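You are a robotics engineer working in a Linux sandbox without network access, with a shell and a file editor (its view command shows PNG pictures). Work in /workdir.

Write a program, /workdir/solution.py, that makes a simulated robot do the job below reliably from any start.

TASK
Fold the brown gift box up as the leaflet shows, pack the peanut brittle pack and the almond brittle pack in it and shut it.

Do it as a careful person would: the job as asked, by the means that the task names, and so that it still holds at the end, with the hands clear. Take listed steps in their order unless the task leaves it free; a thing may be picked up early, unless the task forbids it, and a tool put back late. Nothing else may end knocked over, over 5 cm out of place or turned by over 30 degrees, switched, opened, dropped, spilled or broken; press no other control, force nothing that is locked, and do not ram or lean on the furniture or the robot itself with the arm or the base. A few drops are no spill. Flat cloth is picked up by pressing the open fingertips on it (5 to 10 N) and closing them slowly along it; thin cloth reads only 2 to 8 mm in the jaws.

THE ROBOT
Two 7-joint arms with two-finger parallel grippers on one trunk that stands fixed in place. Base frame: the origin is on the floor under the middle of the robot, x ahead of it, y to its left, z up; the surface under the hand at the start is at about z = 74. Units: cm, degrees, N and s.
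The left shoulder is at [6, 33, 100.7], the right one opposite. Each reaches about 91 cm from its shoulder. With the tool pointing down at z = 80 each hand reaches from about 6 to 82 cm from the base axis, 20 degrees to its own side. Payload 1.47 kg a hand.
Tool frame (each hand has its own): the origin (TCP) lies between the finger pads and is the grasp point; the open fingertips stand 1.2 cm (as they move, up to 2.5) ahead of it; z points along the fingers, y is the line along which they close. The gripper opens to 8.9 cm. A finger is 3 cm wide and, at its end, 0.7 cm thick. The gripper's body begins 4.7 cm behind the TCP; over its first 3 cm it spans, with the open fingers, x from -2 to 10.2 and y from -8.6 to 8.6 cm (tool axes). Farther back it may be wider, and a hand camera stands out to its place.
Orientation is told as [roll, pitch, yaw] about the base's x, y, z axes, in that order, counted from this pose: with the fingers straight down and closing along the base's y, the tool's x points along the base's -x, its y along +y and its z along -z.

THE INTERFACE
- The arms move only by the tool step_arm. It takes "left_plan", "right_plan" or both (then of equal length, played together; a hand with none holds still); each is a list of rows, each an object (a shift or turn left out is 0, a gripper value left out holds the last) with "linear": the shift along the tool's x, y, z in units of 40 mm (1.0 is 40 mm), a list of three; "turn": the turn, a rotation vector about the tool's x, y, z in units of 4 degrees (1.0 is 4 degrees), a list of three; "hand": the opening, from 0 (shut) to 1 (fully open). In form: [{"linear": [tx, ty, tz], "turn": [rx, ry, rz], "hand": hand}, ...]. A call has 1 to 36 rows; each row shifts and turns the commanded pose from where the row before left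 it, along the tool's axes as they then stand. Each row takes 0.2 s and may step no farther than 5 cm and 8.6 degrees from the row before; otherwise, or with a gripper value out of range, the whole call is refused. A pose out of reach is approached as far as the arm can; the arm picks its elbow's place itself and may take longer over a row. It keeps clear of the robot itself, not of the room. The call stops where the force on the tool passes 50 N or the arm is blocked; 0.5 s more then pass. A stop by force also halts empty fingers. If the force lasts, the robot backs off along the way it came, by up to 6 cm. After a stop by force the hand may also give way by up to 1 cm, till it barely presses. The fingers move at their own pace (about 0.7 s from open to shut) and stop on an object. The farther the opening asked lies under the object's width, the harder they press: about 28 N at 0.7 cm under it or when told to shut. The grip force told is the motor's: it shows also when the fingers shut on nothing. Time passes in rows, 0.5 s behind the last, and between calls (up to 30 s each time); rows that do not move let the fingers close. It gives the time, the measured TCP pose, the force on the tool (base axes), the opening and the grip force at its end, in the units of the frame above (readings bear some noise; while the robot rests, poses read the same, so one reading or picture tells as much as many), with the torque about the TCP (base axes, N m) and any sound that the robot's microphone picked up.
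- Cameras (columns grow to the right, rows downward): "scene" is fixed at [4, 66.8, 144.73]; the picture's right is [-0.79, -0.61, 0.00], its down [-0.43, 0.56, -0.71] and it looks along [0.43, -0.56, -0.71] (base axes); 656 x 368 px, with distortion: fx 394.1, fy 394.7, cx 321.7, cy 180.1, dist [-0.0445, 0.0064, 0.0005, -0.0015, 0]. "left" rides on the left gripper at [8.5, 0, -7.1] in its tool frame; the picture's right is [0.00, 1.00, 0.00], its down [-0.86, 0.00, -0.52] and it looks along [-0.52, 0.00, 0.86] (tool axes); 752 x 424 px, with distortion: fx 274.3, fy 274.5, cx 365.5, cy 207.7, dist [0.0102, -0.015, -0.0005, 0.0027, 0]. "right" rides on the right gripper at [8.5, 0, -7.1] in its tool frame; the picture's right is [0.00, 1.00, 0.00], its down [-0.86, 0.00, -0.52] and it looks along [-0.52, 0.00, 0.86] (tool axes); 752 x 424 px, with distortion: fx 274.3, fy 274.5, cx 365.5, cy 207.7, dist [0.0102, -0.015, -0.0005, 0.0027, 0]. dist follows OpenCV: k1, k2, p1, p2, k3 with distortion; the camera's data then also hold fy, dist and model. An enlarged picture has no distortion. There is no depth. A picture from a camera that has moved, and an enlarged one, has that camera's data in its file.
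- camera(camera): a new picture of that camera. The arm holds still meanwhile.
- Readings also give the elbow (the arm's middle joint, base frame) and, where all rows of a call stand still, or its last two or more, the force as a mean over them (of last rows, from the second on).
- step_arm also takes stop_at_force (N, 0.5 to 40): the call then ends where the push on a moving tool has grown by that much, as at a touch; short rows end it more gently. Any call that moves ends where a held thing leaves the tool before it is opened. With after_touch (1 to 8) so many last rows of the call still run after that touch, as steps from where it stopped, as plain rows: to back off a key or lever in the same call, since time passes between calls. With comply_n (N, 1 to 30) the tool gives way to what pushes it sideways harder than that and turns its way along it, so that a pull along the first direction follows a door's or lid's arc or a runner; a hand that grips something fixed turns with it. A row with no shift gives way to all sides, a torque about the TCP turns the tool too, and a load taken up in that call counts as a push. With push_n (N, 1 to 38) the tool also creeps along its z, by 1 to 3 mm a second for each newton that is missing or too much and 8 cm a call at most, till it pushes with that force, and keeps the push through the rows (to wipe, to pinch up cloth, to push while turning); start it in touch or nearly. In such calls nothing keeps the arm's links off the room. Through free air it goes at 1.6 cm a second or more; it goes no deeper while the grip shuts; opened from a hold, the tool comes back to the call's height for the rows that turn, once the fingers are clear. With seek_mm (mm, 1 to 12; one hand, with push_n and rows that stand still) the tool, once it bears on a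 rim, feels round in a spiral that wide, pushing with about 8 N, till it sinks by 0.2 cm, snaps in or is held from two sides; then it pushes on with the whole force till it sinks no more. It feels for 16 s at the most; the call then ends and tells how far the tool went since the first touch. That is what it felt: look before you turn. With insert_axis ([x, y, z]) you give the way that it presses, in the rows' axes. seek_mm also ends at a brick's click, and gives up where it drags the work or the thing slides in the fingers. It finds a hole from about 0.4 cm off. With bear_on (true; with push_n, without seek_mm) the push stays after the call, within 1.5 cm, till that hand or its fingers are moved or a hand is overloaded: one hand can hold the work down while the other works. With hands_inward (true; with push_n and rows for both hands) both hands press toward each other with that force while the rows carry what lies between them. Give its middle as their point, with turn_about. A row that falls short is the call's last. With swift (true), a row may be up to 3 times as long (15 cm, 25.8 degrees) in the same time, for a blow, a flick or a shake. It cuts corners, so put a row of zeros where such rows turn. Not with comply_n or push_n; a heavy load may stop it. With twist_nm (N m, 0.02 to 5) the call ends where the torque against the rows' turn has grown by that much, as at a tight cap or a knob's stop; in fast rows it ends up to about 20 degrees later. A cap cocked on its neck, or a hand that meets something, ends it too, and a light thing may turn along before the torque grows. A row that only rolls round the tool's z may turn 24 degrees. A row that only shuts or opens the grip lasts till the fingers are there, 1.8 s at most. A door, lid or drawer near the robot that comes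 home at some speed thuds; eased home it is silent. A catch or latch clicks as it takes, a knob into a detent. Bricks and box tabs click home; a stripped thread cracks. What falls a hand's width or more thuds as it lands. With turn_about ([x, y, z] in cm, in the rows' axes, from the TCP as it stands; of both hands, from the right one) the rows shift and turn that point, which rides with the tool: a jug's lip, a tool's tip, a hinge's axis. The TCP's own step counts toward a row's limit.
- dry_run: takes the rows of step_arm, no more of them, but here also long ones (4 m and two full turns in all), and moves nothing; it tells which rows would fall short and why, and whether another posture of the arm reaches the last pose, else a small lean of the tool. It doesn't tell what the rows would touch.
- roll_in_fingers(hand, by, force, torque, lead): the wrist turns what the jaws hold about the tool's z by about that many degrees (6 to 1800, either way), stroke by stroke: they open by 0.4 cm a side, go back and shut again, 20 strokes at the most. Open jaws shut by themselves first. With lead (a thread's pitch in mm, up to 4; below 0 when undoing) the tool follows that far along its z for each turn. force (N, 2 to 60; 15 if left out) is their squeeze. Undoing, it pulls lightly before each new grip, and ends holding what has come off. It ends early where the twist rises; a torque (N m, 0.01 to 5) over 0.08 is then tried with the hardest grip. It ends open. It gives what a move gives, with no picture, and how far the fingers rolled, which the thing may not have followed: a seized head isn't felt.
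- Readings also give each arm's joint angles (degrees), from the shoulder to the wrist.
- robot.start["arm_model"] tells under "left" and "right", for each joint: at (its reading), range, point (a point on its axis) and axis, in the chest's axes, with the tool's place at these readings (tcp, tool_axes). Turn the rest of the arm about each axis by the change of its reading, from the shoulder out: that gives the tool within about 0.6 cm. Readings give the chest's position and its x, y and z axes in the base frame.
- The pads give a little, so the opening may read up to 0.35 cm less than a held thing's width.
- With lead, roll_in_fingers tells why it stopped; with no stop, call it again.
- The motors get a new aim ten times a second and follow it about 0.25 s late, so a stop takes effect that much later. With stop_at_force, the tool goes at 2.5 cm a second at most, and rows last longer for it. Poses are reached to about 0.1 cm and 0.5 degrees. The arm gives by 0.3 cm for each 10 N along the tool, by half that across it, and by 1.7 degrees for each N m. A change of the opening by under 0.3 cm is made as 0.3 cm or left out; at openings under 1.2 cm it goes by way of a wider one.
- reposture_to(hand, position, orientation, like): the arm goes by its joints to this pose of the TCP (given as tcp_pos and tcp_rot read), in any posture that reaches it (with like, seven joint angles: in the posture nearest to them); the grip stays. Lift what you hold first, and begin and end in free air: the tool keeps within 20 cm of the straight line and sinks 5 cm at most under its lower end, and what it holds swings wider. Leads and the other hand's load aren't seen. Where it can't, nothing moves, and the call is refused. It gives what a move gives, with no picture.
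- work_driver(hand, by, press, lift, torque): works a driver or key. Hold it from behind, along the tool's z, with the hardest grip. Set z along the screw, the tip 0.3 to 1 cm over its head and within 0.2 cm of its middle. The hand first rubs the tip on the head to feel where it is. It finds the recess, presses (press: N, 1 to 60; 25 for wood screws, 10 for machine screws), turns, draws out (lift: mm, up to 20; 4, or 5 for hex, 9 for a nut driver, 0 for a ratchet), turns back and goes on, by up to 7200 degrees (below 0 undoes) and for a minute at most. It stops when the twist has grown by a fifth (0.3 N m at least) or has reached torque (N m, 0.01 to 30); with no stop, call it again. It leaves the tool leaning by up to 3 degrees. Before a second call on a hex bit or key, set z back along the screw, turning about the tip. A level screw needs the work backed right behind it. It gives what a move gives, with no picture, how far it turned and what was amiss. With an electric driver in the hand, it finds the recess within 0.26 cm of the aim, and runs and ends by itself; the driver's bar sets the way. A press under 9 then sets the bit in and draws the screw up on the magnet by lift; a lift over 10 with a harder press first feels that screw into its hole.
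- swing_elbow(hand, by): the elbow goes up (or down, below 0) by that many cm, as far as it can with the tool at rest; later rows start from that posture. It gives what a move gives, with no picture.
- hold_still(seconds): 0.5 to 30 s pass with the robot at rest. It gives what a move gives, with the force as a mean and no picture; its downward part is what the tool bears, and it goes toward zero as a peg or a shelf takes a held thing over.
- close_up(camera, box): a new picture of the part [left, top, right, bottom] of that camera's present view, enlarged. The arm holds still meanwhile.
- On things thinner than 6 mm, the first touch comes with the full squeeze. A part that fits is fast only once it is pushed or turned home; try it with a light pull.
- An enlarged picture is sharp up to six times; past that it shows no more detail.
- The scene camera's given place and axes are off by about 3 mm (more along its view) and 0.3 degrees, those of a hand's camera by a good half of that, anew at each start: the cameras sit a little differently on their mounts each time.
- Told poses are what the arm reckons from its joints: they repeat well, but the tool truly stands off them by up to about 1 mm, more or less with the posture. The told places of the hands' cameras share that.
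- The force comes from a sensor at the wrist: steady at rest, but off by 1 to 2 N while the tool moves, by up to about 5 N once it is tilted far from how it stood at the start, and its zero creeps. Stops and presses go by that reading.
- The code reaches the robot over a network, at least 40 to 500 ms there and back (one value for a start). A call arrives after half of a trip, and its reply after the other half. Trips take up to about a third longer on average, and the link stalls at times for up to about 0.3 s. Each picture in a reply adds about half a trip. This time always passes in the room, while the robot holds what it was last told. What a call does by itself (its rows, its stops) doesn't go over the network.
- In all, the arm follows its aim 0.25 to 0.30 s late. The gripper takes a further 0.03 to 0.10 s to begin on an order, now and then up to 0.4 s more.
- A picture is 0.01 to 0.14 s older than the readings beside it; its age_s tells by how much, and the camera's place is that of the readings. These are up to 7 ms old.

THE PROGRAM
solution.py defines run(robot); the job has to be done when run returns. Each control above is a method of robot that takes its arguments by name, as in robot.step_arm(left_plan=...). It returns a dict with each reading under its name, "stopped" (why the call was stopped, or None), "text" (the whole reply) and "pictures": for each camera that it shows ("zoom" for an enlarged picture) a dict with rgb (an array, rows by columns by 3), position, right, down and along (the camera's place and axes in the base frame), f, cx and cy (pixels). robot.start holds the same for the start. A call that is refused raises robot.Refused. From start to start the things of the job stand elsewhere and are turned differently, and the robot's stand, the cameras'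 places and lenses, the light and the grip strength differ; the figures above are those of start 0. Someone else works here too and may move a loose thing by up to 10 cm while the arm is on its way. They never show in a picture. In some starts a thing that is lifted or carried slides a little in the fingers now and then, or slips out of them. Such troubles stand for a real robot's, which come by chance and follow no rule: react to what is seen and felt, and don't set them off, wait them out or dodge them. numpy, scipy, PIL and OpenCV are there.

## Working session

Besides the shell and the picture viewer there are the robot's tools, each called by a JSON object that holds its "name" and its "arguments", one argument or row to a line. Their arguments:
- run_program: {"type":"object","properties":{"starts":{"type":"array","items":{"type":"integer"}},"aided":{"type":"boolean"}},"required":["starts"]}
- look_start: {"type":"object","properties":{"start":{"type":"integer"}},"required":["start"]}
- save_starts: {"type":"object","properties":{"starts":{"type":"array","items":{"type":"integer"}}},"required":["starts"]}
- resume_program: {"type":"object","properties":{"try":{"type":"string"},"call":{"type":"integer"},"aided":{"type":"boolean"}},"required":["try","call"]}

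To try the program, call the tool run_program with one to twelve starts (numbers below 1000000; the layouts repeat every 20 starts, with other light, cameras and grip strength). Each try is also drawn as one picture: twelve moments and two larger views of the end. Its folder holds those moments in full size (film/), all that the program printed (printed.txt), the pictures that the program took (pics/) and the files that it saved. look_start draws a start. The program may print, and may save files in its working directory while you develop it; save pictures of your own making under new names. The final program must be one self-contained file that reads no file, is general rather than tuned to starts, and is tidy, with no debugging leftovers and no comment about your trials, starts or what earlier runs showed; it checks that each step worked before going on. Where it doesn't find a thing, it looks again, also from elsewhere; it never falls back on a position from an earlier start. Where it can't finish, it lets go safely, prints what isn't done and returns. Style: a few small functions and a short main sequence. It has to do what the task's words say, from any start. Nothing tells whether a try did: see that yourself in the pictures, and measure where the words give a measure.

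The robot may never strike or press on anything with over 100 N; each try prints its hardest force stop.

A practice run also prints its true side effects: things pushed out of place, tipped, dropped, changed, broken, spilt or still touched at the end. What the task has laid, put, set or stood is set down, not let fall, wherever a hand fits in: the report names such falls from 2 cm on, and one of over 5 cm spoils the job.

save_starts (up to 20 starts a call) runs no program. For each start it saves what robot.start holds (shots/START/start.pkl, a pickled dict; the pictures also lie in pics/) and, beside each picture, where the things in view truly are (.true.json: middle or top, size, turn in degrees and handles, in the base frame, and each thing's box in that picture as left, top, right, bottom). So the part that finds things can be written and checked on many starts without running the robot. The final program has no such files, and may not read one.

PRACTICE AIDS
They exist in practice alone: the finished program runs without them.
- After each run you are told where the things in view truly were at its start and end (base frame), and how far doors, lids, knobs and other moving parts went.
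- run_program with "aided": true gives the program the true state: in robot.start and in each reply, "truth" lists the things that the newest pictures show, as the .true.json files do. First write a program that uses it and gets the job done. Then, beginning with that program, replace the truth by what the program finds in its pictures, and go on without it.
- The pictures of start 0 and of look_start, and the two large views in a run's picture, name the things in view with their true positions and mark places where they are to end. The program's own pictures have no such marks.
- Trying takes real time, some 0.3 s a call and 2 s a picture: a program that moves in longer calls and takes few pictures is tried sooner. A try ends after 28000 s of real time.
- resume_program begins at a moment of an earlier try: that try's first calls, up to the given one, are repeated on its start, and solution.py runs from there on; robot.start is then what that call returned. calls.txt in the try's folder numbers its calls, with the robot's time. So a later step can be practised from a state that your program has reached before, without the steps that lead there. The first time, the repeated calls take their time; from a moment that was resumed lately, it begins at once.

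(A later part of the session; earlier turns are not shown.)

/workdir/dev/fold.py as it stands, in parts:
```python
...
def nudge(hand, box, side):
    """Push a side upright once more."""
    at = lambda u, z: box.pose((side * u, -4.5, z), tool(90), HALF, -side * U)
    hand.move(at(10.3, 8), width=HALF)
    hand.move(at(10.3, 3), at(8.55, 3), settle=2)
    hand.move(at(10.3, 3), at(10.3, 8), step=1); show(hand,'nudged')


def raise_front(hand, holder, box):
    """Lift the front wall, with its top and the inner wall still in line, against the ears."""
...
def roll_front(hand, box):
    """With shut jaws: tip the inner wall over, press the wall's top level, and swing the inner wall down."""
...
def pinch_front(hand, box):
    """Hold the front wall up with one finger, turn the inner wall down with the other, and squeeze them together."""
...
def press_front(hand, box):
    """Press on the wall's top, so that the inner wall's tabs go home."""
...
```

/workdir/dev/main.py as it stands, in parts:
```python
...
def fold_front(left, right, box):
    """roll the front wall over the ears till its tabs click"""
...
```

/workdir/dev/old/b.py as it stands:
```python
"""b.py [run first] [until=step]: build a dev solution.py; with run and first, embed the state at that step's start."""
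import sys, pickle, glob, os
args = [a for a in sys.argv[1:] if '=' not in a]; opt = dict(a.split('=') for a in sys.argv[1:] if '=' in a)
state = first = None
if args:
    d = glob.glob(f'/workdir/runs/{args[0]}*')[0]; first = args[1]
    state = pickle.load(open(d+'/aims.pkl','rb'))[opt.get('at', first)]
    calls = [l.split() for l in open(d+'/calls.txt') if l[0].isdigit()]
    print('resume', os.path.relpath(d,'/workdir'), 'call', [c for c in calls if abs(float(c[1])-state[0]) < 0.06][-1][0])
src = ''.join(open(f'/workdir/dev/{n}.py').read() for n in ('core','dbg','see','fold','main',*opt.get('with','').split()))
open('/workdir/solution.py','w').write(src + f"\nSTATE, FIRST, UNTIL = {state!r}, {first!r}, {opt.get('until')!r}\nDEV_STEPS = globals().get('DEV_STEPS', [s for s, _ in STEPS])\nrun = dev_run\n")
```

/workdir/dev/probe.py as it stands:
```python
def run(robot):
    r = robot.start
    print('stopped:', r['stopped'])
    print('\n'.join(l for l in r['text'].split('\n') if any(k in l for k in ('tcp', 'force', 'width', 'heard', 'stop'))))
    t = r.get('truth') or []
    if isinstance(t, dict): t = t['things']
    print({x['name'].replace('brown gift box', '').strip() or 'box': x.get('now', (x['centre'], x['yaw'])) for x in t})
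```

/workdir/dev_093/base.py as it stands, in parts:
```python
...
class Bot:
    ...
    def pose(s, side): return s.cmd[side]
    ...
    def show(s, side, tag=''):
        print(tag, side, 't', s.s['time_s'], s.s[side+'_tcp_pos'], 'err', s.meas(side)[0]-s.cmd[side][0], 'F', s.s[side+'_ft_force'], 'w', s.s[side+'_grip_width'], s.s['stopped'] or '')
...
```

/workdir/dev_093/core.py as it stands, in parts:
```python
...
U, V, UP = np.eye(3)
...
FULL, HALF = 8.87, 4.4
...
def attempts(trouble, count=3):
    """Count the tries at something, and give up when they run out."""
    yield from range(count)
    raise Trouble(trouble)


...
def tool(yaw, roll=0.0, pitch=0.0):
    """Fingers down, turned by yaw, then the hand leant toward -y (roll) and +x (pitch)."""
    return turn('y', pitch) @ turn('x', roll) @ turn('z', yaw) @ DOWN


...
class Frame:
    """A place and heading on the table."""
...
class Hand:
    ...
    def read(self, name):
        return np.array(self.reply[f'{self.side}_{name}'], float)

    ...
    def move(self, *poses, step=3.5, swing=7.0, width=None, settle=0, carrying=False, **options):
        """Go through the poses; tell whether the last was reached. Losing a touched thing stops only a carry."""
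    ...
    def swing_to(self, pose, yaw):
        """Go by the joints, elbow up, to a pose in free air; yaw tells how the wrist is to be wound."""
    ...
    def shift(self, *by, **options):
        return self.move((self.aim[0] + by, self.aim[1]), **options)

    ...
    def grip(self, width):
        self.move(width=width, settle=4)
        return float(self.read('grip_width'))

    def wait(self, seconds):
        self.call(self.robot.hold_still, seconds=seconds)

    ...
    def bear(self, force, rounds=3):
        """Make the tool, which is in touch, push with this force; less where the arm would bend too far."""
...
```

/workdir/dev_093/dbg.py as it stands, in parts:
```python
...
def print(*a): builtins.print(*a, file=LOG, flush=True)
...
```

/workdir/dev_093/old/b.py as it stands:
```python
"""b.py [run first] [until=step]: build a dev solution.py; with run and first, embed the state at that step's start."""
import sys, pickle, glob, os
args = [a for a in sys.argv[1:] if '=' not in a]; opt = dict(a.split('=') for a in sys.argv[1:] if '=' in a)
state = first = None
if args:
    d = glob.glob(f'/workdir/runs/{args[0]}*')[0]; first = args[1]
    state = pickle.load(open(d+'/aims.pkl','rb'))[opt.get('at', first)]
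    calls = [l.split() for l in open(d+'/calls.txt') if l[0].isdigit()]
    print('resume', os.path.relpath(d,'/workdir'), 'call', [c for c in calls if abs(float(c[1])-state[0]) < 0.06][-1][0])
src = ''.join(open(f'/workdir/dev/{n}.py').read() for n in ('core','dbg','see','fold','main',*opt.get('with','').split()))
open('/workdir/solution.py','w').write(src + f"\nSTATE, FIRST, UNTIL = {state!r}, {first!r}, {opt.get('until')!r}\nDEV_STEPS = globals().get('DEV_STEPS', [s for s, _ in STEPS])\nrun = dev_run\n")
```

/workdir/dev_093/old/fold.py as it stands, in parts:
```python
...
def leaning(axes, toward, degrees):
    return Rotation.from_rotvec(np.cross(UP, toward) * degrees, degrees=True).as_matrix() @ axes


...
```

```bash
cd /workdir && sed -i "s/x.get('now', (x\['centre'\], x\['yaw'\]))/x.get('now', x.get('centre'))/" dev/probe.py && for d in runs/087* runs/088*; do echo -n "$(basename $d): "; sed -n '/== fold_front/,/== slide_tray/p' $d/log.txt | grep -E '^(pinch|rock|open|press|   !!)' | sed -E 's/ +/ /g; s/(LFE|RFE|LS|RS|box|FW|LBE|RBE)=[^ ]+//g; s/ +/ /g; s/!! [0-9.]+ right None//' | tr '\n' ';' | cut -c1-260; echo; done; cp dev/probe.py solution.py
```

```text
087_start0: pinch 19.7 r 2 2 3 w0.9 | IW=109 WT=72 ;open r 0 0 0 w3.5 | IW=102 WT=77;  ['heard: click, click'];press r 0 0 19 w0.0 | IW=93 WT=86;press r 1 0 30 w0.0 | IW=88 WT=91;

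087_start1: pinch 20.1 r 0 1 6 w1.0 | IW=109 WT=72 ;open r 0 0 0 w3.5 | IW=101 WT=78;  ['heard: click, click'];press r 1 0 20 w0.0 | IW=91 WT=88 ;press r 0 0 28 w0.0 | IW=87 WT=92;

087_start16: pinch 16.2 r 0 2 5 w1.0 | IW=108 WT=72;open r 0 0 0 w3.6 | IW=102 WT=77;  ['heard: click, click'];press r 1 0 20 w0.0 | IW=92 WT=87;press r 0 0 29 w0.0 | IW=89 WT=90;

087_start2: pinch 14.8 r -1 4 2 w0.9 | IW=108 WT=73 ;open r 0 0 0 w3.6 | IW=102 WT=76;  ['heard: click, click'];press r 1 1 20 w0.0 | IW=95 WT=84;press r 0 0 29 w0.0 | IW=89 WT=90;

087_start3: pinch 9.9 r 1 2 4 w1.0 | IW=108 WT=72;open r 0 0 0 w3.5 | IW=102 WT=77;  ['heard: click, click'];press r 0 0 19 w0.0 | IW=92 WT=87;press r 0 0 30 w0.0 | IW=87 WT=92;

087_start4: pinch 19.3 r 0 0 5 w1.0 | IW=109 WT=72;open r 0 0 -1 w3.5 | IW=103 WT=76;  ['heard: click, click'];press r 0 0 19 w0.0 | IW=94 WT=85;press r 1 0 30 w0.0 | IW=89 WT=90;

087_start5: pinch 11.5 r -1 5 0 w1.0 | IW=108 WT=72 ;open r 0 1 0 w3.5 | IW=102 WT=76;  ['heard: click, click'];press r 0 0 19 w0.0 | IW=96 WT=83;press r 1 2 29 w0.0 | IW=89 WT=90;

087_start6: pinch 20.3 r 0 0 5 w1.0 | IW=109 WT=71 ;open r 0 0 0 w3.5 | IW=102 WT=76;  ['heard: click, click'];press r 0 0 20 w0.0 | IW=94 WT=86;press r 1 0 29 w0.0 | IW=89 WT=90;

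087_start7: pinch 16.5 r 0 3 4 w1.0 | IW=109 WT=71;open r 0 0 -1 w3.6 | IW=102 WT=77;  ['heard: click, click'];press r 0 0 19 w0.0 | IW=94 WT=85;press r 0 1 31 w0.0 | IW=89 WT=90;

087_start8: pinch 19.0 r 3 5 3 w1.0 | IW=108 WT=72;open r 0 0 0 w3.6 | IW=102 WT=77;  ['heard: click, click'];press r 0 0 20 w0.0 | IW=93 WT=86;press r 0 0 30 w0.0 | IW=88 WT=91;

088_start109: pinch 20.5 r 1 -1 6 w1.0 | IW=109 WT=71 ;open r 0 0 0 w3.5 | IW=103 WT=76;  ['heard: click, click'];press r 0 0 18 w0.0 | IW=95 WT=84;press r 0 0 30 w0.0 | IW=88 WT=91;

088_start130: pinch 11.3 r 0 4 3 w1.0 | IW=109 WT=71 ;open r 0 0 0 w3.5 | IW=101 WT=78;  ['heard: click, click'];press r 1 0 19 w0.0 | IW=93 WT=86 ;press r 1 1 30 w0.0 | IW=89 WT=90;

088_start151: pinch 11.3 r 0 3 5 w1.0 | IW=107 WT=73 ;open r 0 0 0 w3.5 | IW=102 WT=77;  ['heard: click, click'];press r 0 0 19 w0.0 | IW=93 WT=86;press r 1 0 29 w0.0 | IW=89 WT=90;

088_start172: pinch 15.8 r 2 0 4 w1.0 | IW=108 WT=72;open r 0 0 1 w3.6 | IW=102 WT=77;  ['heard: click, click'];press r 1 0 19 w0.0 | IW=94 WT=86;press r 1 1 29 w0.0 | IW=88 WT=91;

088_start193: pinch 17.6 r 2 5 4 w1.9 | IW=82 WT=83;rock 6 r 2 3 2 w1.3 | IW=105 WT=70 ;rock -6 r -2 -4 7 w1.2 | IW=107 WT=73;open r 0 0 0 w3.5 | IW=102 WT=77;  ['heard: click, click'];press r 0 0 20 w0.0 | IW=93 WT=86;press r 0 0 30 w0.0 | IW=88 WT=91;

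088_start214: pinch 19.5 r 1 0 4 w1.0 | IW=108 WT=72 ;open r 0 0 0 w3.6 | IW=103 WT=76;  ['heard: click, click'];press r -1 0 20 w0.0 | IW=96 WT=83;press r 0 0 30 w0.0 | IW=88 WT=91;

088_start235: pinch 15.5 r 1 3 3 w0.9 | IW=109 WT=72 ;open r 0 0 0 w3.6 | IW=103 WT=76;  ['heard: click, click'];press r -1 0 20 w0.0 | IW=93 WT=86;press r -1 0 30 w0.0 | IW=89 WT=90;

088_start257: pinch 19.5 r 3 8 4 w0.9 | IW=109 WT=71 ;open r 1 0 1 w3.5 | IW=102 WT=76;  ['heard: click, click'];press r 1 0 20 w0.0 | IW=95 WT=84;press r 0 1 30 w0.0 | IW=91 WT=88;

088_start278: pinch 18.1 r 2 7 5 w1.9 | IW=80 WT=85;rock 6 r 2 6 1 w1.3 | IW=104 WT=71;rock -6 r -2 -4 10 w1.1 | IW=110 WT=70;open r 0 -1 0 w3.5 | IW=102 WT=77;  ['heard: click, click'];press r 0 1 19 w0.0 | IW=96 WT=82;press r 1 1 29 w0.0 | IW=91 WT=88;

088_start299: pinch 14.1 r 1 1 5 w0.9 | IW=109 WT=72;open r 0 0 0 w3.6 | IW=101 WT=78;  ['heard: click, click'];press r 0 1 20 w0.0 | IW=92 WT=87;press r -1 0 29 w0.0 | IW=87 WT=92 ;
```

{"name": "resume_program", "arguments": {
  "try": "096_start12104",
  "call": 203,
  "aided": true
}}

```text
start 12104: the program ran to its end; ended at 395 s after 0 calls; force stops 0; side effects: gift box is still touched; gift box front is still touched; gift box inner is still touched; picture: runs/099_start12104/film.png
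truly, at the start (base frame, cm): brown gift box middle [48.0, 19.1, 74.1], turned 3.0 degrees; peanut brittle pack middle [43.7, -24.6, 75.7], turned 22.0 degrees; brown gift box inside top [48.0, 19.2, 74.3], turned 3.0 degrees; almond brittle pack middle [52.4, -21.2, 75.7], turned 22.0 degrees; brown gift box left front ear middle [37.6, 8.4, 74.1], turned to -0.0 degrees (shut 90.0, open 0.0); brittle board middle [48.1, -22.9, 74.4], turned 22.0 degrees; brown gift box left side middle [37.1, 18.5, 74.1], turned to 0.0 degrees (shut 90.0, open 0.0); brown gift box front wall middle [48.5, 9.2, 74.1], turned to -0.0 degrees (shut 90.0, open 0.0); brown gift box wall top middle [48.6, 6.6, 74.1], turned to -0.0 degrees (shut 90.0, open 0.0); brown gift box inner wall middle [48.8, 4.0, 74.1], turned to 0.0 degrees (shut 90.0, open 0.0); brown gift box left back ear middle [36.6, 28.4, 74.1], turned to 0.0 degrees (shut 90.0, open 0.0); brown gift box back wall middle [47.5, 29.0, 74.1], turned to -0.0 degrees (shut 90.0, open 0.0); brown gift box right front ear middle [59.4, 9.5, 74.1], turned to -0.0 degrees (shut 90.0, open 0.0); brown gift box right side middle [58.9, 19.6, 74.1], turned to 0.0 degrees (shut 90.0, open 0.0); brown gift box left lid wing middle [37.1, 38.2, 74.1], turned to 0.0 degrees (shut 90.0, open 0.0); brown gift box right back ear middle [58.4, 29.5, 74.1], turned to 0.0 degrees (shut 90.0, open 0.0)
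truly, at the end (base frame, cm): brown gift box middle [48.1, 19.1, 74.1], turned 2.0 degrees; peanut brittle pack middle [43.7, -24.6, 75.7], turned 22.0 degrees; brown gift box inside top [48.1, 19.3, 74.3], turned 2.0 degrees; almond brittle pack middle [52.4, -21.2, 75.7], turned 22.0 degrees; brown gift box inner wall middle [48.4, 12.2, 76.7], turned to 108.2 degrees (shut 90.0, open 0.0); brown gift box front wall middle [48.5, 11.4, 76.4], turned to 89.8 degrees (shut 90.0, open 0.0); brown gift box wall top middle [48.4, 11.8, 78.8], turned to 69.8 degrees (shut 90.0, open 0.0); brown gift box right front ear middle [54.3, 12.0, 76.4], turned to 89.6 degrees (shut 90.0, open 0.0); brown gift box left front ear middle [42.6, 11.5, 76.4], turned to 89.6 degrees (shut 90.0, open 0.0); brown gift box left back ear middle [41.7, 26.1, 76.4], turned to 92.2 degrees (shut 90.0, open 0.0); brown gift box back wall middle [47.7, 29.0, 74.2], turned to 0.0 degrees (shut 90.0, open 0.0); brown gift box right back ear middle [53.9, 26.6, 76.4], turned to 91.7 degrees (shut 90.0, open 0.0); brown gift box left side middle [39.5, 18.7, 76.4], turned to 89.5 degrees (shut 90.0, open 0.0); brown gift box right side middle [56.8, 19.5, 76.4], turned to 89.5 degrees (shut 90.0, open 0.0); brown gift box lid middle [47.3, 38.4, 74.2], turned to -0.0 degrees (shut 90.0, open 0.0); brown gift box left lid wing middle [37.4, 38.3, 74.2], turned to -0.0 degrees (shut 90.0, open 0.0)
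truly, parts that move: brown gift box left front ear turns from 90 (shut) to 0 (open) degrees: -0 at the start, -26.4 to 156.3 on the way, 89.6 at the end; brown gift box left side turns from 90 (shut) to 0 (open) degrees: 0 at the start, 0 to 145.5 on the way, 89.5 at the end; brown gift box front wall turns from 90 (shut) to 0 (open) degrees: -0 at the start, -0 to 90.6 on the way, 89.8 at the end; brown gift box wall top turns from 90 (shut) to 0 (open) degrees: -0 at the start, -0 to 98.2 on the way, 69.8 at the end; brown gift box inner wall turns from 90 (shut) to 0 (open) degrees: 0 at the start, 0 to 108.2 on the way, 108.2 at the end; brown gift box left back ear turns from 90 (shut) to 0 (open) degrees: 0 at the start, -26.4 to 160.1 on the way, 92.2 at the end; brown gift box back wall turns from 90 (shut) to 0 (open) degrees: -0 at the start, -0 to -0 on the way, 0 at the end; brown gift box right front ear turns from 90 (shut) to 0 (open) degrees: -0 at the start, -27.9 to 155.7 on the way, 89.6 at the end
stopped: None
left_tcp_pos: [47.72, 21.67, 76.64]
left_tcp_rot: [1.5, -35.4, -88.0]
left_ft_force: [-0.2, -1.9, 28.2]
left_mean force: [-0.18, -1.93, 28.27]
left_grip_width: 6.4
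left_grip_force: 9.0
right_tcp_pos: [48.7, 11.78, 77.55]
right_tcp_rot: [-0.7, 0.2, -177.1]
right_ft_force: [1.5, 0.6, 5.5]
right_mean force: [2.33, 2.75, 4.48]
right_grip_width: 1.08
right_grip_force: 14.0
{'box': [48.1, 19.1, 74.1], 'peanut brittle pack': [43.7, -24.6, 75.7], 'inside': None, 'almond brittle pack': [52.4, -21.2, 75.7], 'inner wall': 108.2, 'front wall': 89.8, 'wall top': 69.8, 'right front ear': 89.6, 'left front ear': 89.6, 'left back ear': 92.2, 'back wall': 0.0, 'right back ear': 91.7, 'left side': 89.5, 'right side': 89.5, 'lid': -0.0, 'left lid wing': -0.0}
```

```bash
cd /workdir && cp final_v1.py solution.py && md5sum solution.py
```

```text
41bbd9a45945e4156890b3f0c013d1ed  solution.py
```

```bash
cd /workdir && rm -rf dev_096 && cp -r dev dev_096 && sed -n 172,204p dev/fold.py && grep -n "def fold_front" -A16 dev/main.py && cat dev/f1.py | head -30 && cat dev/smoke.py
```

```text
def pinch_front(hand, box):
    """Hold the front wall up with one finger, turn the inner wall down with the other, and squeeze them together."""
    def go(out, z, lean, width, **options):
        hand.move(box.pose((0, -7.65 - out, z), leaning(tool(180), -V, lean), width, V), width=width, **options)
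    go(5, 10, 20, 7)
    go(4.5, 3, 35, 7)
    go(2.3, 3.3, 35, 7, step=1)
    go(0.2, 3.7, 35, 7, step=0.7)
    go(0.2, 3.7, 35, 4.4, settle=2)
    for z, lean, width in [(3.7, 15, 4.1), (3.4, 0, 4.1), (2.3, 0, 3.6), (1.3, 0, 3.1),
                           (0.6, 0, 2.6), (0.6, 0, 2.0), (0.6, 0, 1.4), (0.6, 0, 0.5)]:
        go(0.2, z, lean, width, step=0.4, swing=4, settle=1)
    hand.wait(3); show(hand,'pinch %.1f' % hand.read('grip_force'))
    for z, lean in [(0.9, 6), (0.6, -6), (0.9, 8), (0.6, -6), (0.9, 8), (0.6, 0)]:
        if hand.read('grip_width') > 1.2:
            go(0.2, z, lean, 0.5, swing=2, settle=2); show(hand,'rock %d' % lean)
    hand.grip(3.5); show(hand,'open')
    hand.shift(0, 0, 9)


def press_front(hand, box):
    """Press on the wall's top, so that the inner wall's tabs go home."""
    hand.move(box.pose((0, -7.3, 8), tool(180), 0), width=0, settle=2)
    hand.move(box.pose((0, -7.3, 5.3), tool(180), 0), step=1)
    hand.tare()
    hand.touch(-UP, 1.2)
    for force in (20, 30):
        hand.bear(-force * UP); show(hand,'press')
    hand.bear(-3 * UP, rounds=1)
    hand.shift(0, 0, 4)


46:def fold_front(left, right, box):
47-    """roll the front wall over the ears till its tabs click"""
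48-    heard = left.clicks + right.clicks
49-    for _ in attempts('the tabs did not click'):
50-        right.swing_to(box.pose((0, -16, 20), tool(90), HALF), -270)
51-        for side in (1, -1):
52-            nudge(right, box, side)
53-        raise_front(right, left, box)
54-        left.bear(box.axes @ V * 3 - 28 * UP)
55-        roll_front(right, box)
56-        pinch_front(right, box)
57-        press_front(right, box)
58-        if left.clicks + right.clicks >= heard + 2:
59-            return box
60-
61-
62-def slide_tray(left, right, box):

# fault injection, development only
FAULTS = ['table', 'wall_in', None, None, None, None, None, None]
_move, _pick, _find = Hand.move, pick, find_pack
NOW = {'fault': None, 'n': 0, 'plan': {'red': ['wall_out'], 'green': ['off']}}
def pick(hand, pack, colour, slack):
    plan = NOW['plan'][colour.__name__]
    NOW['fault'], NOW['n'] = plan.pop(0) if plan else None, 0
    print('fault', NOW['fault'])
    ok = _pick(hand, pack, colour, slack)
    if ok and NOW['fault'] == 'off':
        hand.grip(6.5); hand.shift(*(hand.aim[1][:, 0] * 2.6), step=1, settle=1); hand.grip(4.7); show(hand, 'regripped')
    print('picked', ok)
    return ok
def move(self, *poses, **o):
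    if o.get('carrying'):
        NOW['n'] += 1
        f = NOW['fault']
        if (f == 'table' and NOW['n'] == 1) or (f in ('wall_in', 'wall_out') and NOW['n'] == 2):
            if f == 'table': part = self.route(poses, 1.5, 6); part = part[:len(part) * 2 // 3]
            else: part = [poses[0], (poses[0][0] + (poses[1][0] - poses[0][0]) * (0.72 if f == 'wall_in' else 0.4), poses[0][1])]
            _move(self, *part, **o); self.grip(6.5); snap(self.robot, 'left'); show(self, 'dropped'); self.grip(4.7)
            return False
    return _move(self, *poses, **o)
Hand.move = move
def find_pack(hand, colour, spot):
    p = _find(hand, colour, spot); show(hand, 'found'); return p
"""Run solution.py against a robot without physics, to catch slips of the pen."""
import os, pickle, numpy as np, sys, builtins
from scipy.spatial.transform import Rotation as Ro
os.makedirs('/tmp/smoke', exist_ok=True); os.chdir('/tmp/smoke')
G = {}; exec(compile(open('/workdir/solution.py').read(), 'solution.py', 'exec'), G)
start = pickle.load(open('/workdir/shots/4/start.pkl','rb')); start.pop('truth', None)
pic = pickle.load(open('/workdir/runs/062_start2/views.pkl','rb'))['L']
D = G['DOWN']
class Robot:
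    class Refused(Exception): pass
    def __init__(s): s.start = start; s.r = dict(start, stopped=None, text='heard: click, click'); s.n = 0
    def out(s): s.n += 1; s.r['time_s'] = round(s.r['time_s'] + .5, 1); return dict(s.r)
    def step_arm(s, left_plan=None, right_plan=None, **o):
        for side, plan in (('left', left_plan), ('right', right_plan)):
            if plan is None: continue
            assert 1 <= len(plan) <= 36
            p = np.array(s.r[side+'_tcp_pos'], float); A = Ro.from_euler('xyz', s.r[side+'_tcp_rot'], degrees=True).as_matrix() @ D
            for row in plan:
                assert np.linalg.norm(row['linear'])*4 <= 5 and np.linalg.norm(row['turn'])*4 <= 8.6 and 0 <= row.get('hand', 0) <= 1
                p = p + A @ np.array(row['linear'])*4; A = A @ Ro.from_rotvec(np.array(row['turn'])*4, degrees=True).as_matrix()
                if 'hand' in row: s.r[side+'_grip_width'] = row['hand']*8.87; s.r[side+'_grip_force'] = 22
            s.r[side+'_tcp_pos'] = p.tolist(); s.r[side+'_tcp_rot'] = Ro.from_matrix(A @ D).as_euler('xyz', degrees=True).tolist(); s.r['time_s'] += .2*len(plan)
        return s.out()
    def reposture_to(s, hand, position, orientation, like): s.r[hand+'_tcp_pos'] = position; s.r[hand+'_tcp_rot'] = orientation; return s.out()
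    def hold_still(s, seconds): return s.out()
    def camera(s, camera): return dict(pictures={camera: pic}, text='', stopped=None)
    def close_up(s, camera, box): return dict(pictures={}, text='', stopped=None)
def wrap(owner, name, value):
    if name not in (owner if isinstance(owner, dict) else vars(owner)): return
    f = owner[name] if isinstance(owner, dict) else getattr(owner, name)
    def g(*a, **k):
        try: f(*a, **k)
        except G['Trouble']: pass
        return value(*a, **k)
    owner.__setitem__(name, g) if isinstance(owner, dict) else setattr(owner, name, g)
F = G['Frame']
for n in ('touch', 'bear', 'pin'): wrap(G['Hand'], n, lambda *a, **k: True)
wrap(G, 'locate', lambda view, shape, guess=None: guess or F(48, 19, 1)); wrap(G, 'board_edge', lambda *a: -10); wrap(G, 'prise', lambda *a, **k: 0.1)
wrap(G, 'is_raised', lambda *a: True); wrap(G, 'lid_seen', lambda *a: (True, True)); wrap(G, 'angle_seen', lambda *a, **k: 90); wrap(G['View'], 'is_bare', lambda *a, **k: True); wrap(G, 'pick', lambda *a, **k: True)
import itertools; PK = itertools.cycle([F(45, -20, 20), F(49, 12.3, 0)]); wrap(G, 'find_pack', lambda *a, **k: next(PK))
G['RNG'] = 0
r = Robot(); G['run'](r); builtins.print('smoke: calls', r.n, 'time', r.r['time_s'])
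if os.path.exists('log.txt'):
    t = open('log.txt').read()
    if 'Traceback' in t: builtins.print(t[t.index('Traceback'):][-900:])
```

```bash
cd /workdir && python3 - <<'E'
p='dev/fold.py'; s=open(p).read()
old=s[s.index("def pinch_front"):s.index("def press_front")]
new='''def pinch_front(hand, box):
    """Hold the front wall up, turn the inner wall down and squeeze them together; tell whether both were pinched."""
    def go(out, z, lean, width, **options):
        hand.move(box.pose((0, -7.65 - out, z), leaning(tool(180), -V, lean), width, V), width=width, **options)
    if not globals().get('SKIP'):  #D
        pass  #D
    go(5, 10, 20, 7)
    go(4.5, 3, 35, 7)
    go(2.3, 3.3, 35, 7, step=1)
    go(0.2, 3.7, 35, 7, step=0.7)
    go(0.2, 3.7, 35, 4.4, settle=2)
    for z, lean, width in [(3.7, 15, 4.1), (3.4, 0, 4.1), (2.3, 0, 3.6), (1.3, 0, 3.1),
                           (0.6, 0, 2.6), (0.6, 0, 2.0), (0.6, 0, 1.4), (0.6, 0, 0.5)]:
        go(0.2, z, lean, width, step=0.4, swing=4, settle=1)
    hand.wait(3); show(hand,'pinch %.1f %.2f' % (hand.read('grip_force'), hand.read('grip_width')))
    for rock in (6, 8, 8):
        if hand.read('grip_width') > 1.03:
            for z, lean in [(0.9, rock), (0.6, -6), (0.6, 0)]:
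                go(0.2, z, lean, 0.5, swing=2, settle=2); show(hand,'rock %d %.2f' % (lean, hand.read('grip_width')))
    pinched = 0.75 < hand.read('grip_width') < 1.5
    hand.grip(3.5); show(hand,'open')
    hand.shift(0, 0, 9)
    return pinched


'''.replace("    if not globals().get('SKIP'):  #D\n        pass  #D\n","")
open(p,'w').write(s.replace(old,new))
p='dev/main.py'; s=open(p).read()
old=s[s.index("def fold_front"):s.index("def slide_tray")]
new='''def fold_front(left, right, box):
    """roll the front wall over the ears till its tabs click"""
    heard, rolled = left.clicks + right.clicks, False
    for _ in attempts('the tabs did not click', 4):
        if not rolled:
            right.swing_to(box.pose((0, -16, 20), tool(90), HALF), -270)
            for side in (1, -1):
                nudge(right, box, side)
            raise_front(right, left, box)
            left.bear(box.axes @ V * 3 - 28 * UP)
            roll_front(right, box)
        rolled = pinch_front(right, box)
        press_front(right, box)
        if left.clicks + right.clicks >= heard + 2:
            return box


'''
open(p,'w').write(s.replace(old,new))
open('dev/f2.py','w').write('''
def t_rock(left, right, box):
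    box = Frame(48.0, 19.15, 3.1); hand = right; left.pinning = True
    hand.aim = box.pose((0, -7.85, 0.6), tool(180), 0.5, V)
    def go(out, z, lean, width, **options):
        hand.move(box.pose((0, -7.65 - out, z), leaning(tool(180), -V, lean), width, V), width=width, **options)
    show(hand, 'start')
    for rock in (6, 8, 8):
        if hand.read('grip_width') > 1.03:
            for z, lean in [(0.9, rock), (0.6, -6), (0.6, 0)]:
                go(0.2, z, lean, 0.5, swing=2, settle=2); show(hand,'rock %d %.2f' % (lean, hand.read('grip_width')))
    hand.grip(3.5); show(hand,'open')
    hand.shift(0, 0, 9)
    press_front(hand, box); show(hand, 'end')
    return box
DEV_STEPS = [t_rock]
''')
open('dev/f3.py','w').write('''
def t_again(left, right, box):
    box = Frame(48.0, 19.15, 3.1); left.pinning = True
    show(right, 'start')
    print('pinched', pinch_front(right, box))
    press_front(right, box); show(right, 'end')
    return box
DEV_STEPS = [t_again]
''')
E
python3 dev/b.py with=f2
```

```text
(no output)
```

{"name": "resume_program", "arguments": {
  "try": "096_start12104",
  "call": 203,
  "aided": true
}}

```text
start 12104: the program ran to its end; ended at 424 s after 18 calls; force stops 0; side effects: gift box is still touched; picture: runs/100_start12104/film.png
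truly, at the start (base frame, cm): brown gift box middle [48.0, 19.1, 74.1], turned 3.0 degrees; peanut brittle pack middle [43.7, -24.6, 75.7], turned 22.0 degrees; brown gift box inside top [48.0, 19.2, 74.3], turned 3.0 degrees; almond brittle pack middle [52.4, -21.2, 75.7], turned 22.0 degrees; brown gift box left front ear middle [37.6, 8.4, 74.1], turned to -0.0 degrees (shut 90.0, open 0.0); brittle board middle [48.1, -22.9, 74.4], turned 22.0 degrees; brown gift box left side middle [37.1, 18.5, 74.1], turned to 0.0 degrees (shut 90.0, open 0.0); brown gift box front wall middle [48.5, 9.2, 74.1], turned to -0.0 degrees (shut 90.0, open 0.0); brown gift box wall top middle [48.6, 6.6, 74.1], turned to -0.0 degrees (shut 90.0, open 0.0); brown gift box inner wall middle [48.8, 4.0, 74.1], turned to 0.0 degrees (shut 90.0, open 0.0); brown gift box left back ear middle [36.6, 28.4, 74.1], turned to 0.0 degrees (shut 90.0, open 0.0); brown gift box back wall middle [47.5, 29.0, 74.1], turned to -0.0 degrees (shut 90.0, open 0.0); brown gift box right front ear middle [59.4, 9.5, 74.1], turned to -0.0 degrees (shut 90.0, open 0.0); brown gift box right side middle [58.9, 19.6, 74.1], turned to 0.0 degrees (shut 90.0, open 0.0); brown gift box left lid wing middle [37.1, 38.2, 74.1], turned to 0.0 degrees (shut 90.0, open 0.0); brown gift box right back ear middle [58.4, 29.5, 74.1], turned to 0.0 degrees (shut 90.0, open 0.0)
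truly, at the end (base frame, cm): brown gift box middle [48.1, 19.1, 74.1], turned 2.0 degrees; peanut brittle pack middle [43.7, -24.6, 75.7], turned 22.0 degrees; brown gift box inside top [48.1, 19.3, 74.3], turned 2.0 degrees; almond brittle pack middle [52.4, -21.2, 75.7], turned 22.0 degrees; brown gift box wall top middle [48.4, 11.8, 78.6], turned to 91.8 degrees (shut 90.0, open 0.0); brown gift box left back ear middle [41.7, 26.1, 76.4], turned to 92.2 degrees (shut 90.0, open 0.0); brown gift box back wall middle [47.7, 29.0, 74.2], turned to 0.0 degrees (shut 90.0, open 0.0); brown gift box right back ear middle [53.9, 26.6, 76.4], turned to 91.7 degrees (shut 90.0, open 0.0); brown gift box inner wall middle [48.4, 12.2, 76.4], turned to 87.3 degrees (shut 90.0, open 0.0); brown gift box front wall middle [48.5, 11.4, 76.4], turned to 89.4 degrees (shut 90.0, open 0.0); brown gift box left side middle [39.5, 18.7, 76.4], turned to 89.4 degrees (shut 90.0, open 0.0); brown gift box right side middle [56.8, 19.5, 76.4], turned to 89.5 degrees (shut 90.0, open 0.0); brown gift box right front ear middle [54.2, 12.0, 76.4], turned to 89.6 degrees (shut 90.0, open 0.0); brown gift box lid middle [47.3, 38.4, 74.2], turned to -0.0 degrees (shut 90.0, open 0.0); brown gift box left lid wing middle [37.4, 38.3, 74.2], turned to -0.0 degrees (shut 90.0, open 0.0); brown gift box right lid wing middle [57.2, 39.1, 74.2], turned to -0.0 degrees (shut 90.0, open 0.0)
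truly, parts that move: brown gift box left front ear turns from 90 (shut) to 0 (open) degrees: -0 at the start, -0 to -0 on the way, -0 at the end; brown gift box left side turns from 90 (shut) to 0 (open) degrees: 0 at the start, 0 to 89.5 on the way, 89.4 at the end; brown gift box front wall turns from 90 (shut) to 0 (open) degrees: -0 at the start, -0 to 90.6 on the way, 89.4 at the end; brown gift box wall top turns from 90 (shut) to 0 (open) degrees: -0 at the start, -0 to 91.8 on the way, 91.8 at the end; brown gift box inner wall turns from 90 (shut) to 0 (open) degrees: 0 at the start, 0 to 108.9 on the way, 87.3 at the end; brown gift box left back ear turns from 90 (shut) to 0 (open) degrees: 0 at the start, 0 to 92.2 on the way, 92.2 at the end; brown gift box back wall turns from 90 (shut) to 0 (open) degrees: -0 at the start, -0 to -0 on the way, 0 at the end; brown gift box right front ear turns from 90 (shut) to 0 (open) degrees: -0 at the start, -0 to 90 on the way, 89.6 at the end
```

```bash
cd /workdir && cat $(ls -d runs/*_start12104 | tail -1)/log.txt | cut -c1-160; python3 dev/b.py with=f3
```

```text
== t_rock 395 None T None 
start r 2 1 6 w1.1 | FW=90 IW=108 LBE=92 LS=90 P=43.7,-24.6,75.7,22 RBE=92 RFE=90 RS=90 WT=70 box=48.1,19.1,2
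rock 6 1.24 r 5 6 -1 w1.2 | IW=109 LS=89
   !! 399.0 right None ['heard: click, click']
rock -6 1.16 r 0 -4 5 w1.2 | FW=91 IW=101 LS=90 WT=79
rock 0 0.97 r 2 1 3 w1.0 | FW=90
open r 0 0 0 w3.5 | IW=100
press r 0 0 21 w0.0 | IW=91 LS=89 WT=88
press r 1 1 28 w0.0 | IW=87 WT=92
end r 0 0 0 w0.0 | FW=89
== end 424 [48.  19.2  3.1] T 48.1,19.1,2 FW=89 IW=87 LBE=92 LS=89 P=43.7,-24.6,75.7,22 RBE=92 RFE=90 RS=90 WT=92
```

{"name": "resume_program", "arguments": {
  "try": "096_start12104",
  "call": 217,
  "aided": true
}}

```text
start 12104: the program ran to its end; ended at 466 s after 31 calls; force stops 0; side effects: gift box is still touched; picture: runs/101_start12104/film.png
truly, at the start (base frame, cm): brown gift box middle [48.0, 19.1, 74.1], turned 3.0 degrees; peanut brittle pack middle [43.7, -24.6, 75.7], turned 22.0 degrees; brown gift box inside top [48.0, 19.2, 74.3], turned 3.0 degrees; almond brittle pack middle [52.4, -21.2, 75.7], turned 22.0 degrees; brown gift box left front ear middle [37.6, 8.4, 74.1], turned to -0.0 degrees (shut 90.0, open 0.0); brittle board middle [48.1, -22.9, 74.4], turned 22.0 degrees; brown gift box left side middle [37.1, 18.5, 74.1], turned to 0.0 degrees (shut 90.0, open 0.0); brown gift box front wall middle [48.5, 9.2, 74.1], turned to -0.0 degrees (shut 90.0, open 0.0); brown gift box wall top middle [48.6, 6.6, 74.1], turned to -0.0 degrees (shut 90.0, open 0.0); brown gift box inner wall middle [48.8, 4.0, 74.1], turned to 0.0 degrees (shut 90.0, open 0.0); brown gift box left back ear middle [36.6, 28.4, 74.1], turned to 0.0 degrees (shut 90.0, open 0.0); brown gift box back wall middle [47.5, 29.0, 74.1], turned to -0.0 degrees (shut 90.0, open 0.0); brown gift box right front ear middle [59.4, 9.5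, 74.1], turned to -0.0 degrees (shut 90.0, open 0.0); brown gift box right side middle [58.9, 19.6, 74.1], turned to 0.0 degrees (shut 90.0, open 0.0); brown gift box left lid wing middle [37.1, 38.2, 74.1], turned to 0.0 degrees (shut 90.0, open 0.0); brown gift box right back ear middle [58.4, 29.5, 74.1], turned to 0.0 degrees (shut 90.0, open 0.0)
truly, at the end (base frame, cm): brown gift box middle [48.1, 19.1, 74.1], turned 3.0 degrees; peanut brittle pack middle [43.7, -24.6, 75.7], turned 22.0 degrees; brown gift box inside top [48.0, 19.3, 74.3], turned 3.0 degrees; almond brittle pack middle [52.4, -21.2, 75.7], turned 22.0 degrees; brown gift box wall top middle [48.5, 11.8, 78.7], turned to 90.3 degrees (shut 90.0, open 0.0); brown gift box left back ear middle [41.5, 26.0, 76.4], turned to 92.1 degrees (shut 90.0, open 0.0); brown gift box back wall middle [47.5, 29.1, 74.1], turned to 0.0 degrees (shut 90.0, open 0.0); brown gift box right back ear middle [53.8, 26.7, 76.4], turned to 91.6 degrees (shut 90.0, open 0.0); brown gift box inner wall middle [48.4, 12.2, 76.4], turned to 88.8 degrees (shut 90.0, open 0.0); brown gift box front wall middle [48.5, 11.5, 76.4], turned to 89.4 degrees (shut 90.0, open 0.0); brown gift box left side middle [39.4, 18.7, 76.4], turned to 89.2 degrees (shut 90.0, open 0.0); brown gift box right side middle [56.7, 19.6, 76.4], turned to 89.2 degrees (shut 90.0, open 0.0); brown gift box right front ear middle [54.3, 12.1, 76.4], turned to 89.6 degrees (shut 90.0, open 0.0); brown gift box lid middle [47.0, 38.4, 74.1], turned to -0.0 degrees (shut 90.0, open 0.0); brown gift box left lid wing middle [37.1, 38.2, 74.2], turned to 0.0 degrees (shut 90.0, open 0.0); brown gift box right lid wing middle [56.9, 39.3, 74.2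], turned to 0.0 degrees (shut 90.0, open 0.0)
truly, parts that move: brown gift box left front ear turns from 90 (shut) to 0 (open) degrees: -0 at the start, -0 to -0 on the way, -0 at the end; brown gift box left side turns from 90 (shut) to 0 (open) degrees: 0 at the start, 0 to 89.3 on the way, 89.2 at the end; brown gift box front wall turns from 90 (shut) to 0 (open) degrees: -0 at the start, -0 to 90.6 on the way, 89.4 at the end; brown gift box wall top turns from 90 (shut) to 0 (open) degrees: -0 at the start, -0 to 90.3 on the way, 90.3 at the end; brown gift box inner wall turns from 90 (shut) to 0 (open) degrees: 0 at the start, 0 to 109.2 on the way, 88.8 at the end; brown gift box left back ear turns from 90 (shut) to 0 (open) degrees: 0 at the start, 0 to 92.2 on the way, 92.1 at the end; brown gift box back wall turns from 90 (shut) to 0 (open) degrees: -0 at the start, -0 to -0 on the way, 0 at the end; brown gift box right front ear turns from 90 (shut) to 0 (open) degrees: -0 at the start, -0 to 90.7 on the way, 89.6 at the end
```

```bash
cd /workdir && cat $(ls -d runs/*_start12104 | tail -1)/log.txt | cut -c1-160; cp final_v1.py solution.py
```

```text
== t_again 417 None T None 
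start r 0 0 0 w0.0 | A=52.4,-21.2,75.7,22 FW=90 IW=108 LBE=92 LS=89 P=43.7,-24.6,75.7,22 RBE=92 RFE=90 RS=89 WT=70 box=48.1,19.1,2
pinch 11.1 0.92 r -1 2 1 w0.9 | IW=109 LS=88 RS=88 WT=71 box=48.1,19.1,3
open r 0 0 0 w3.5 | IW=104 WT=75
pinched True
   !! 459.4 right None ['heard: click, click']
press r 0 0 19 w0.0 | FW=89 IW=96 LS=89 RS=89 WT=84
press r 1 2 29 w0.0 | FW=90 IW=89 WT=90
end r 0 0 0 w0.0 | FW=89
== end 466 [48.  19.2  3.1] T 48.1,19.1,3 A=52.4,-21.2,75.7,22 FW=89 IW=89 LBE=92 LS=89 P=43.7,-24.6,75.7,22 RBE=92 RFE=90 RS=89 WT=90
```

```bash
cd /workdir && python3 dev/b.py 088_start278 fold_front until=fold_front && python3 dev/b.py 088_start193 fold_front until=fold_front
```

```text
resume runs/088_start278 call 178
resume runs/088_start193 call 203
```

{"name": "resume_program", "arguments": {
  "try": "088_start193",
  "call": 203,
  "aided": true
}}

```text
start 193: the program ran to its end; ended at 556 s after 67 calls; force stops 0; side effects: gift box is still touched; picture: runs/102_start193/film.png
truly, at the start (base frame, cm): brown gift box middle [36.4, 10.3, 74.1], turned -61.0 degrees; peanut brittle pack middle [40.6, -23.6, 75.7], turned 89.0 degrees; brown gift box inside top [36.6, 10.4, 74.3], turned -61.0 degrees; almond brittle pack middle [40.7, -14.2, 75.7], turned 89.0 degrees; brown gift box back wall middle [45.1, 15.2, 74.1], turned to -0.0 degrees (shut 90.0, open 0.0); brittle board middle [40.7, -18.9, 74.4], turned 89.0 degrees; brown gift box left back ear middle [39.7, 24.6, 74.1], turned to 0.0 degrees (shut 90.0, open 0.0); brown gift box lid middle [53.3, 19.8, 74.1], turned to 0.0 degrees (shut 90.0, open 0.0); brown gift box right back ear middle [50.4, 5.6, 74.1], turned to 0.0 degrees (shut 90.0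, open 0.0); brown gift box left side middle [31.1, 19.8, 74.1], turned to 0.0 degrees (shut 90.0, open 0.0); brown gift box left lid wing middle [48.6, 28.5, 74.1], turned to 0.0 degrees (shut 90.0, open 0.0); brown gift box right side middle [41.8, 0.8, 74.1], turned to 0.0 degrees (shut 90.0, open 0.0); brown gift box right lid wing middle [58.4, 11.3, 74.1], turned to 0.0 degrees (shut 90.0, open 0.0); brown gift box right front ear middle [32.9, -4.2, 74.1], turned to -0.0 degrees (shut 90.0, open 0.0); brown gift box front wall middle [27.8, 5.4, 74.1], turned to -0.0 degrees (shut 90.0, open 0.0); brown gift box lid flap middle [61.0, 24.2, 74.1], turned to 0.0 degrees (shut 90.0, open 0.0)
truly, at the end (base frame, cm): brown gift box middle [48.0, 19.1, 74.1], turned 0.0 degrees; peanut brittle pack middle [40.6, -23.6, 75.7], turned 89.0 degrees; brown gift box inside top [48.0, 19.2, 74.3], turned 0.0 degrees; almond brittle pack middle [40.7, -14.2, 75.7], turned 89.0 degrees; brown gift box wall top middle [48.0, 11.7, 78.6], turned to 90.8 degrees (shut 90.0, open 0.0); brown gift box left back ear middle [41.8, 26.3, 76.4], turned to 92.4 degrees (shut 90.0, open 0.0); brown gift box back wall middle [47.9, 29.0, 74.1], turned to 0.0 degrees (shut 90.0, open 0.0); brown gift box right back ear middle [54.1, 26.3, 76.4], turned to 93.0 degrees (shut 90.0, open 0.0); brown gift box inner wall middle [48.0, 12.1, 76.4], turned to 88.3 degrees (shut 90.0, open 0.0); brown gift box front wall middle [48.0, 11.4, 76.4], turned to 89.3 degrees (shut 90.0, open 0.0); brown gift box left side middle [39.3, 19.0, 76.4], turned to 89.3 degrees (shut 90.0, open 0.0); brown gift box right side middle [56.7, 19.1, 76.4], turned to 89.3 degrees (shut 90.0, open 0.0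); brown gift box right front ear middle [53.8, 11.7, 76.4], turned to 89.6 degrees (shut 90.0, open 0.0); brown gift box lid middle [47.9, 38.4, 74.1], turned to -0.0 degrees (shut 90.0, open 0.0); brown gift box left lid wing middle [38.0, 38.6, 74.2], turned to 0.0 degrees (shut 90.0, open 0.0); brown gift box right lid wing middle [57.8, 38.7, 74.2], turned to 0.0 degrees (shut 90.0, open 0.0)
truly, parts that move: brown gift box back wall turns from 90 (shut) to 0 (open) degrees: -0 at the start, -0 to -0 on the way, 0 at the end; brown gift box left back ear turns from 90 (shut) to 0 (open) degrees: 0 at the start, -31 to 159.7 on the way, 92.4 at the end; brown gift box lid turns from 90 (shut) to 0 (open) degrees: 0 at the start, 0 to 0 on the way, -0 at the end; brown gift box right back ear turns from 90 (shut) to 0 (open) degrees: 0 at the start, -27.9 to 160.9 on the way, 93 at the end; brown gift box left side turns from 90 (shut) to 0 (open) degrees: 0 at the start, 0 to 147.3 on the way, 89.3 at the end; brown gift box left lid wing turns from 90 (shut) to 0 (open) degrees: 0 at the start, 0 to 0 on the way, 0 at the end; brown gift box right side turns from 90 (shut) to 0 (open) degrees: 0 at the start, 0 to 146.4 on the way, 89.3 at the end; brown gift box right lid wing turns from 90 (shut) to 0 (open) degrees: 0 at the start, 0 to 0 on the way, 0 at the end
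```

```bash
cd /workdir && sed -n '/^rolled/,$p' $(ls -d runs/*_start193 | tail -1)/log.txt | cut -c1-160; python3 dev/b.py 088_start278 fold_front until=fold_front
```

```text
rolled r 0 0 0 w0.0 | FW=52 IW=23 LFE=89 LS=88 RFE=89 RS=88 WT=54
pinch 16.4 0.92 r 0 3 0 w0.9 | FW=90 IW=108 LFE=90 LS=89 RFE=90 WT=72 box=48,19.1,0
open r 0 0 0 w3.6 | IW=103 WT=76
   !! 544.8 right None ['heard: click, click']
press r 0 0 20 w0.0 | IW=94 RS=89 WT=85
press r 1 0 30 w0.0 | IW=88 WT=91
== slide_tray 556 [47.9 19.1  0.6] T 48,19.1,0 A=40.7,-14.2,75.7,89 LBE=92 LFE=90 LS=89 P=40.6,-23.6,75.7,89 RBE=93 RFE=90 RS=89 IW=88 WT=91 FW=90
resume runs/088_start278 call 178
```

{"name": "resume_program", "arguments": {
  "try": "088_start278",
  "call": 178,
  "aided": true
}}

```text
start 278: the program ran to its end; ended at 441 s after 73 calls; force stops 0; side effects: gift box is still touched; picture: runs/103_start278/film.png
truly, at the start (base frame, cm): brown gift box middle [55.3, 14.3, 74.1], turned -9.0 degrees; peanut brittle pack middle [52.1, -20.5, 75.7], turned -177.0 degrees; brown gift box inside top [55.3, 14.4, 74.3], turned -9.0 degrees; almond brittle pack middle [42.7, -21.0, 75.7], turned -177.0 degrees; brittle board middle [47.4, -20.8, 74.4], turned -177.0 degrees; brown gift box left side middle [44.5, 15.9, 74.1], turned to 0.0 degrees (shut 90.0, open 0.0); brown gift box left back ear middle [46.0, 25.7, 74.1], turned to 0.0 degrees (shut 90.0, open 0.0); brown gift box left front ear middle [43.0, 5.9, 74.1], turned to -0.0 degrees (shut 90.0, open 0.0); brown gift box back wall middle [56.8, 24.1, 74.1], turned to -0.0 degrees (shut 90.0, open 0.0); brown gift box left lid wing middle [48.5, 35.2, 74.1], turned to 0.0 degrees (shut 90.0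, open 0.0); brown gift box front wall middle [53.8, 4.4, 74.1], turned to -0.0 degrees (shut 90.0, open 0.0); brown gift box wall top middle [53.4, 1.9, 74.1], turned to -0.0 degrees (shut 90.0, open 0.0); brown gift box inner wall middle [53.0, -0.6, 74.1], turned to 0.0 degrees (shut 90.0, open 0.0); brown gift box lid middle [58.2, 33.4, 74.1], turned to 0.0 degrees (shut 90.0, open 0.0); brown gift box right side middle [66.1, 12.6, 74.1], turned to 0.0 degrees (shut 90.0, open 0.0); brown gift box right back ear middle [67.6, 22.3, 74.1], turned to 0.0 degrees (shut 90.0, open 0.0)
truly, at the end (base frame, cm): brown gift box middle [48.6, 18.3, 74.1], turned -1.0 degrees; peanut brittle pack middle [52.1, -20.5, 75.7], turned -177.0 degrees; brown gift box inside top [48.6, 18.5, 74.3], turned -1.0 degrees; almond brittle pack middle [42.7, -21.0, 75.7], turned -177.0 degrees; brown gift box wall top middle [48.5, 11.0, 78.7], turned to 88.6 degrees (shut 90.0, open 0.0); brown gift box left back ear middle [42.6, 25.6, 76.4], turned to 92.1 degrees (shut 90.0, open 0.0); brown gift box back wall middle [48.7, 28.3, 74.1], turned to 0.0 degrees (shut 90.0, open 0.0); brown gift box right back ear middle [54.9, 25.5, 76.4], turned to 92.3 degrees (shut 90.0, open 0.0); brown gift box inner wall middle [48.5, 11.4, 76.5], turned to 90.5 degrees (shut 90.0, open 0.0); brown gift box front wall middle [48.5, 10.6, 76.4], turned to 89.3 degrees (shut 90.0, open 0.0); brown gift box left side middle [39.9, 18.4, 76.4], turned to 89.1 degrees (shut 90.0, open 0.0); brown gift box right side middle [57.3, 18.2, 76.4], turned to 89.1 degrees (shut 90.0, open 0.0); brown gift box left front ear middle [42.7, 11.1, 76.4], turned to 89.6 degrees (shut 90.0, open 0.0); brown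 gift box right front ear middle [54.3, 10.9, 76.4], turned to 89.6 degrees (shut 90.0, open 0.0); brown gift box lid middle [48.9, 37.7, 74.2], turned to -0.0 degrees (shut 90.0, open 0.0); brown gift box left lid wing middle [39.0, 38.1, 74.2], turned to 0.0 degrees (shut 90.0, open 0.0)
truly, parts that move: brown gift box left side turns from 90 (shut) to 0 (open) degrees: 0 at the start, 0 to 143.6 on the way, 89.1 at the end; brown gift box left back ear turns from 90 (shut) to 0 (open) degrees: 0 at the start, -21.3 to 160.5 on the way, 92.1 at the end; brown gift box left front ear turns from 90 (shut) to 0 (open) degrees: -0 at the start, -21.3 to 156.3 on the way, 89.6 at the end; brown gift box back wall turns from 90 (shut) to 0 (open) degrees: -0 at the start, -0 to -0 on the way, 0 at the end; brown gift box left lid wing turns from 90 (shut) to 0 (open) degrees: 0 at the start, 0 to 0 on the way, 0 at the end; brown gift box front wall turns from 90 (shut) to 0 (open) degrees: -0 at the start, -0 to 90.5 on the way, 89.3 at the end; brown gift box wall top turns from 90 (shut) to 0 (open) degrees: -0 at the start, -0 to 98.2 on the way, 88.6 at the end; brown gift box inner wall turns from 90 (shut) to 0 (open) degrees: 0 at the start, 0 to 109.1 on the way, 90.5 at the end
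```

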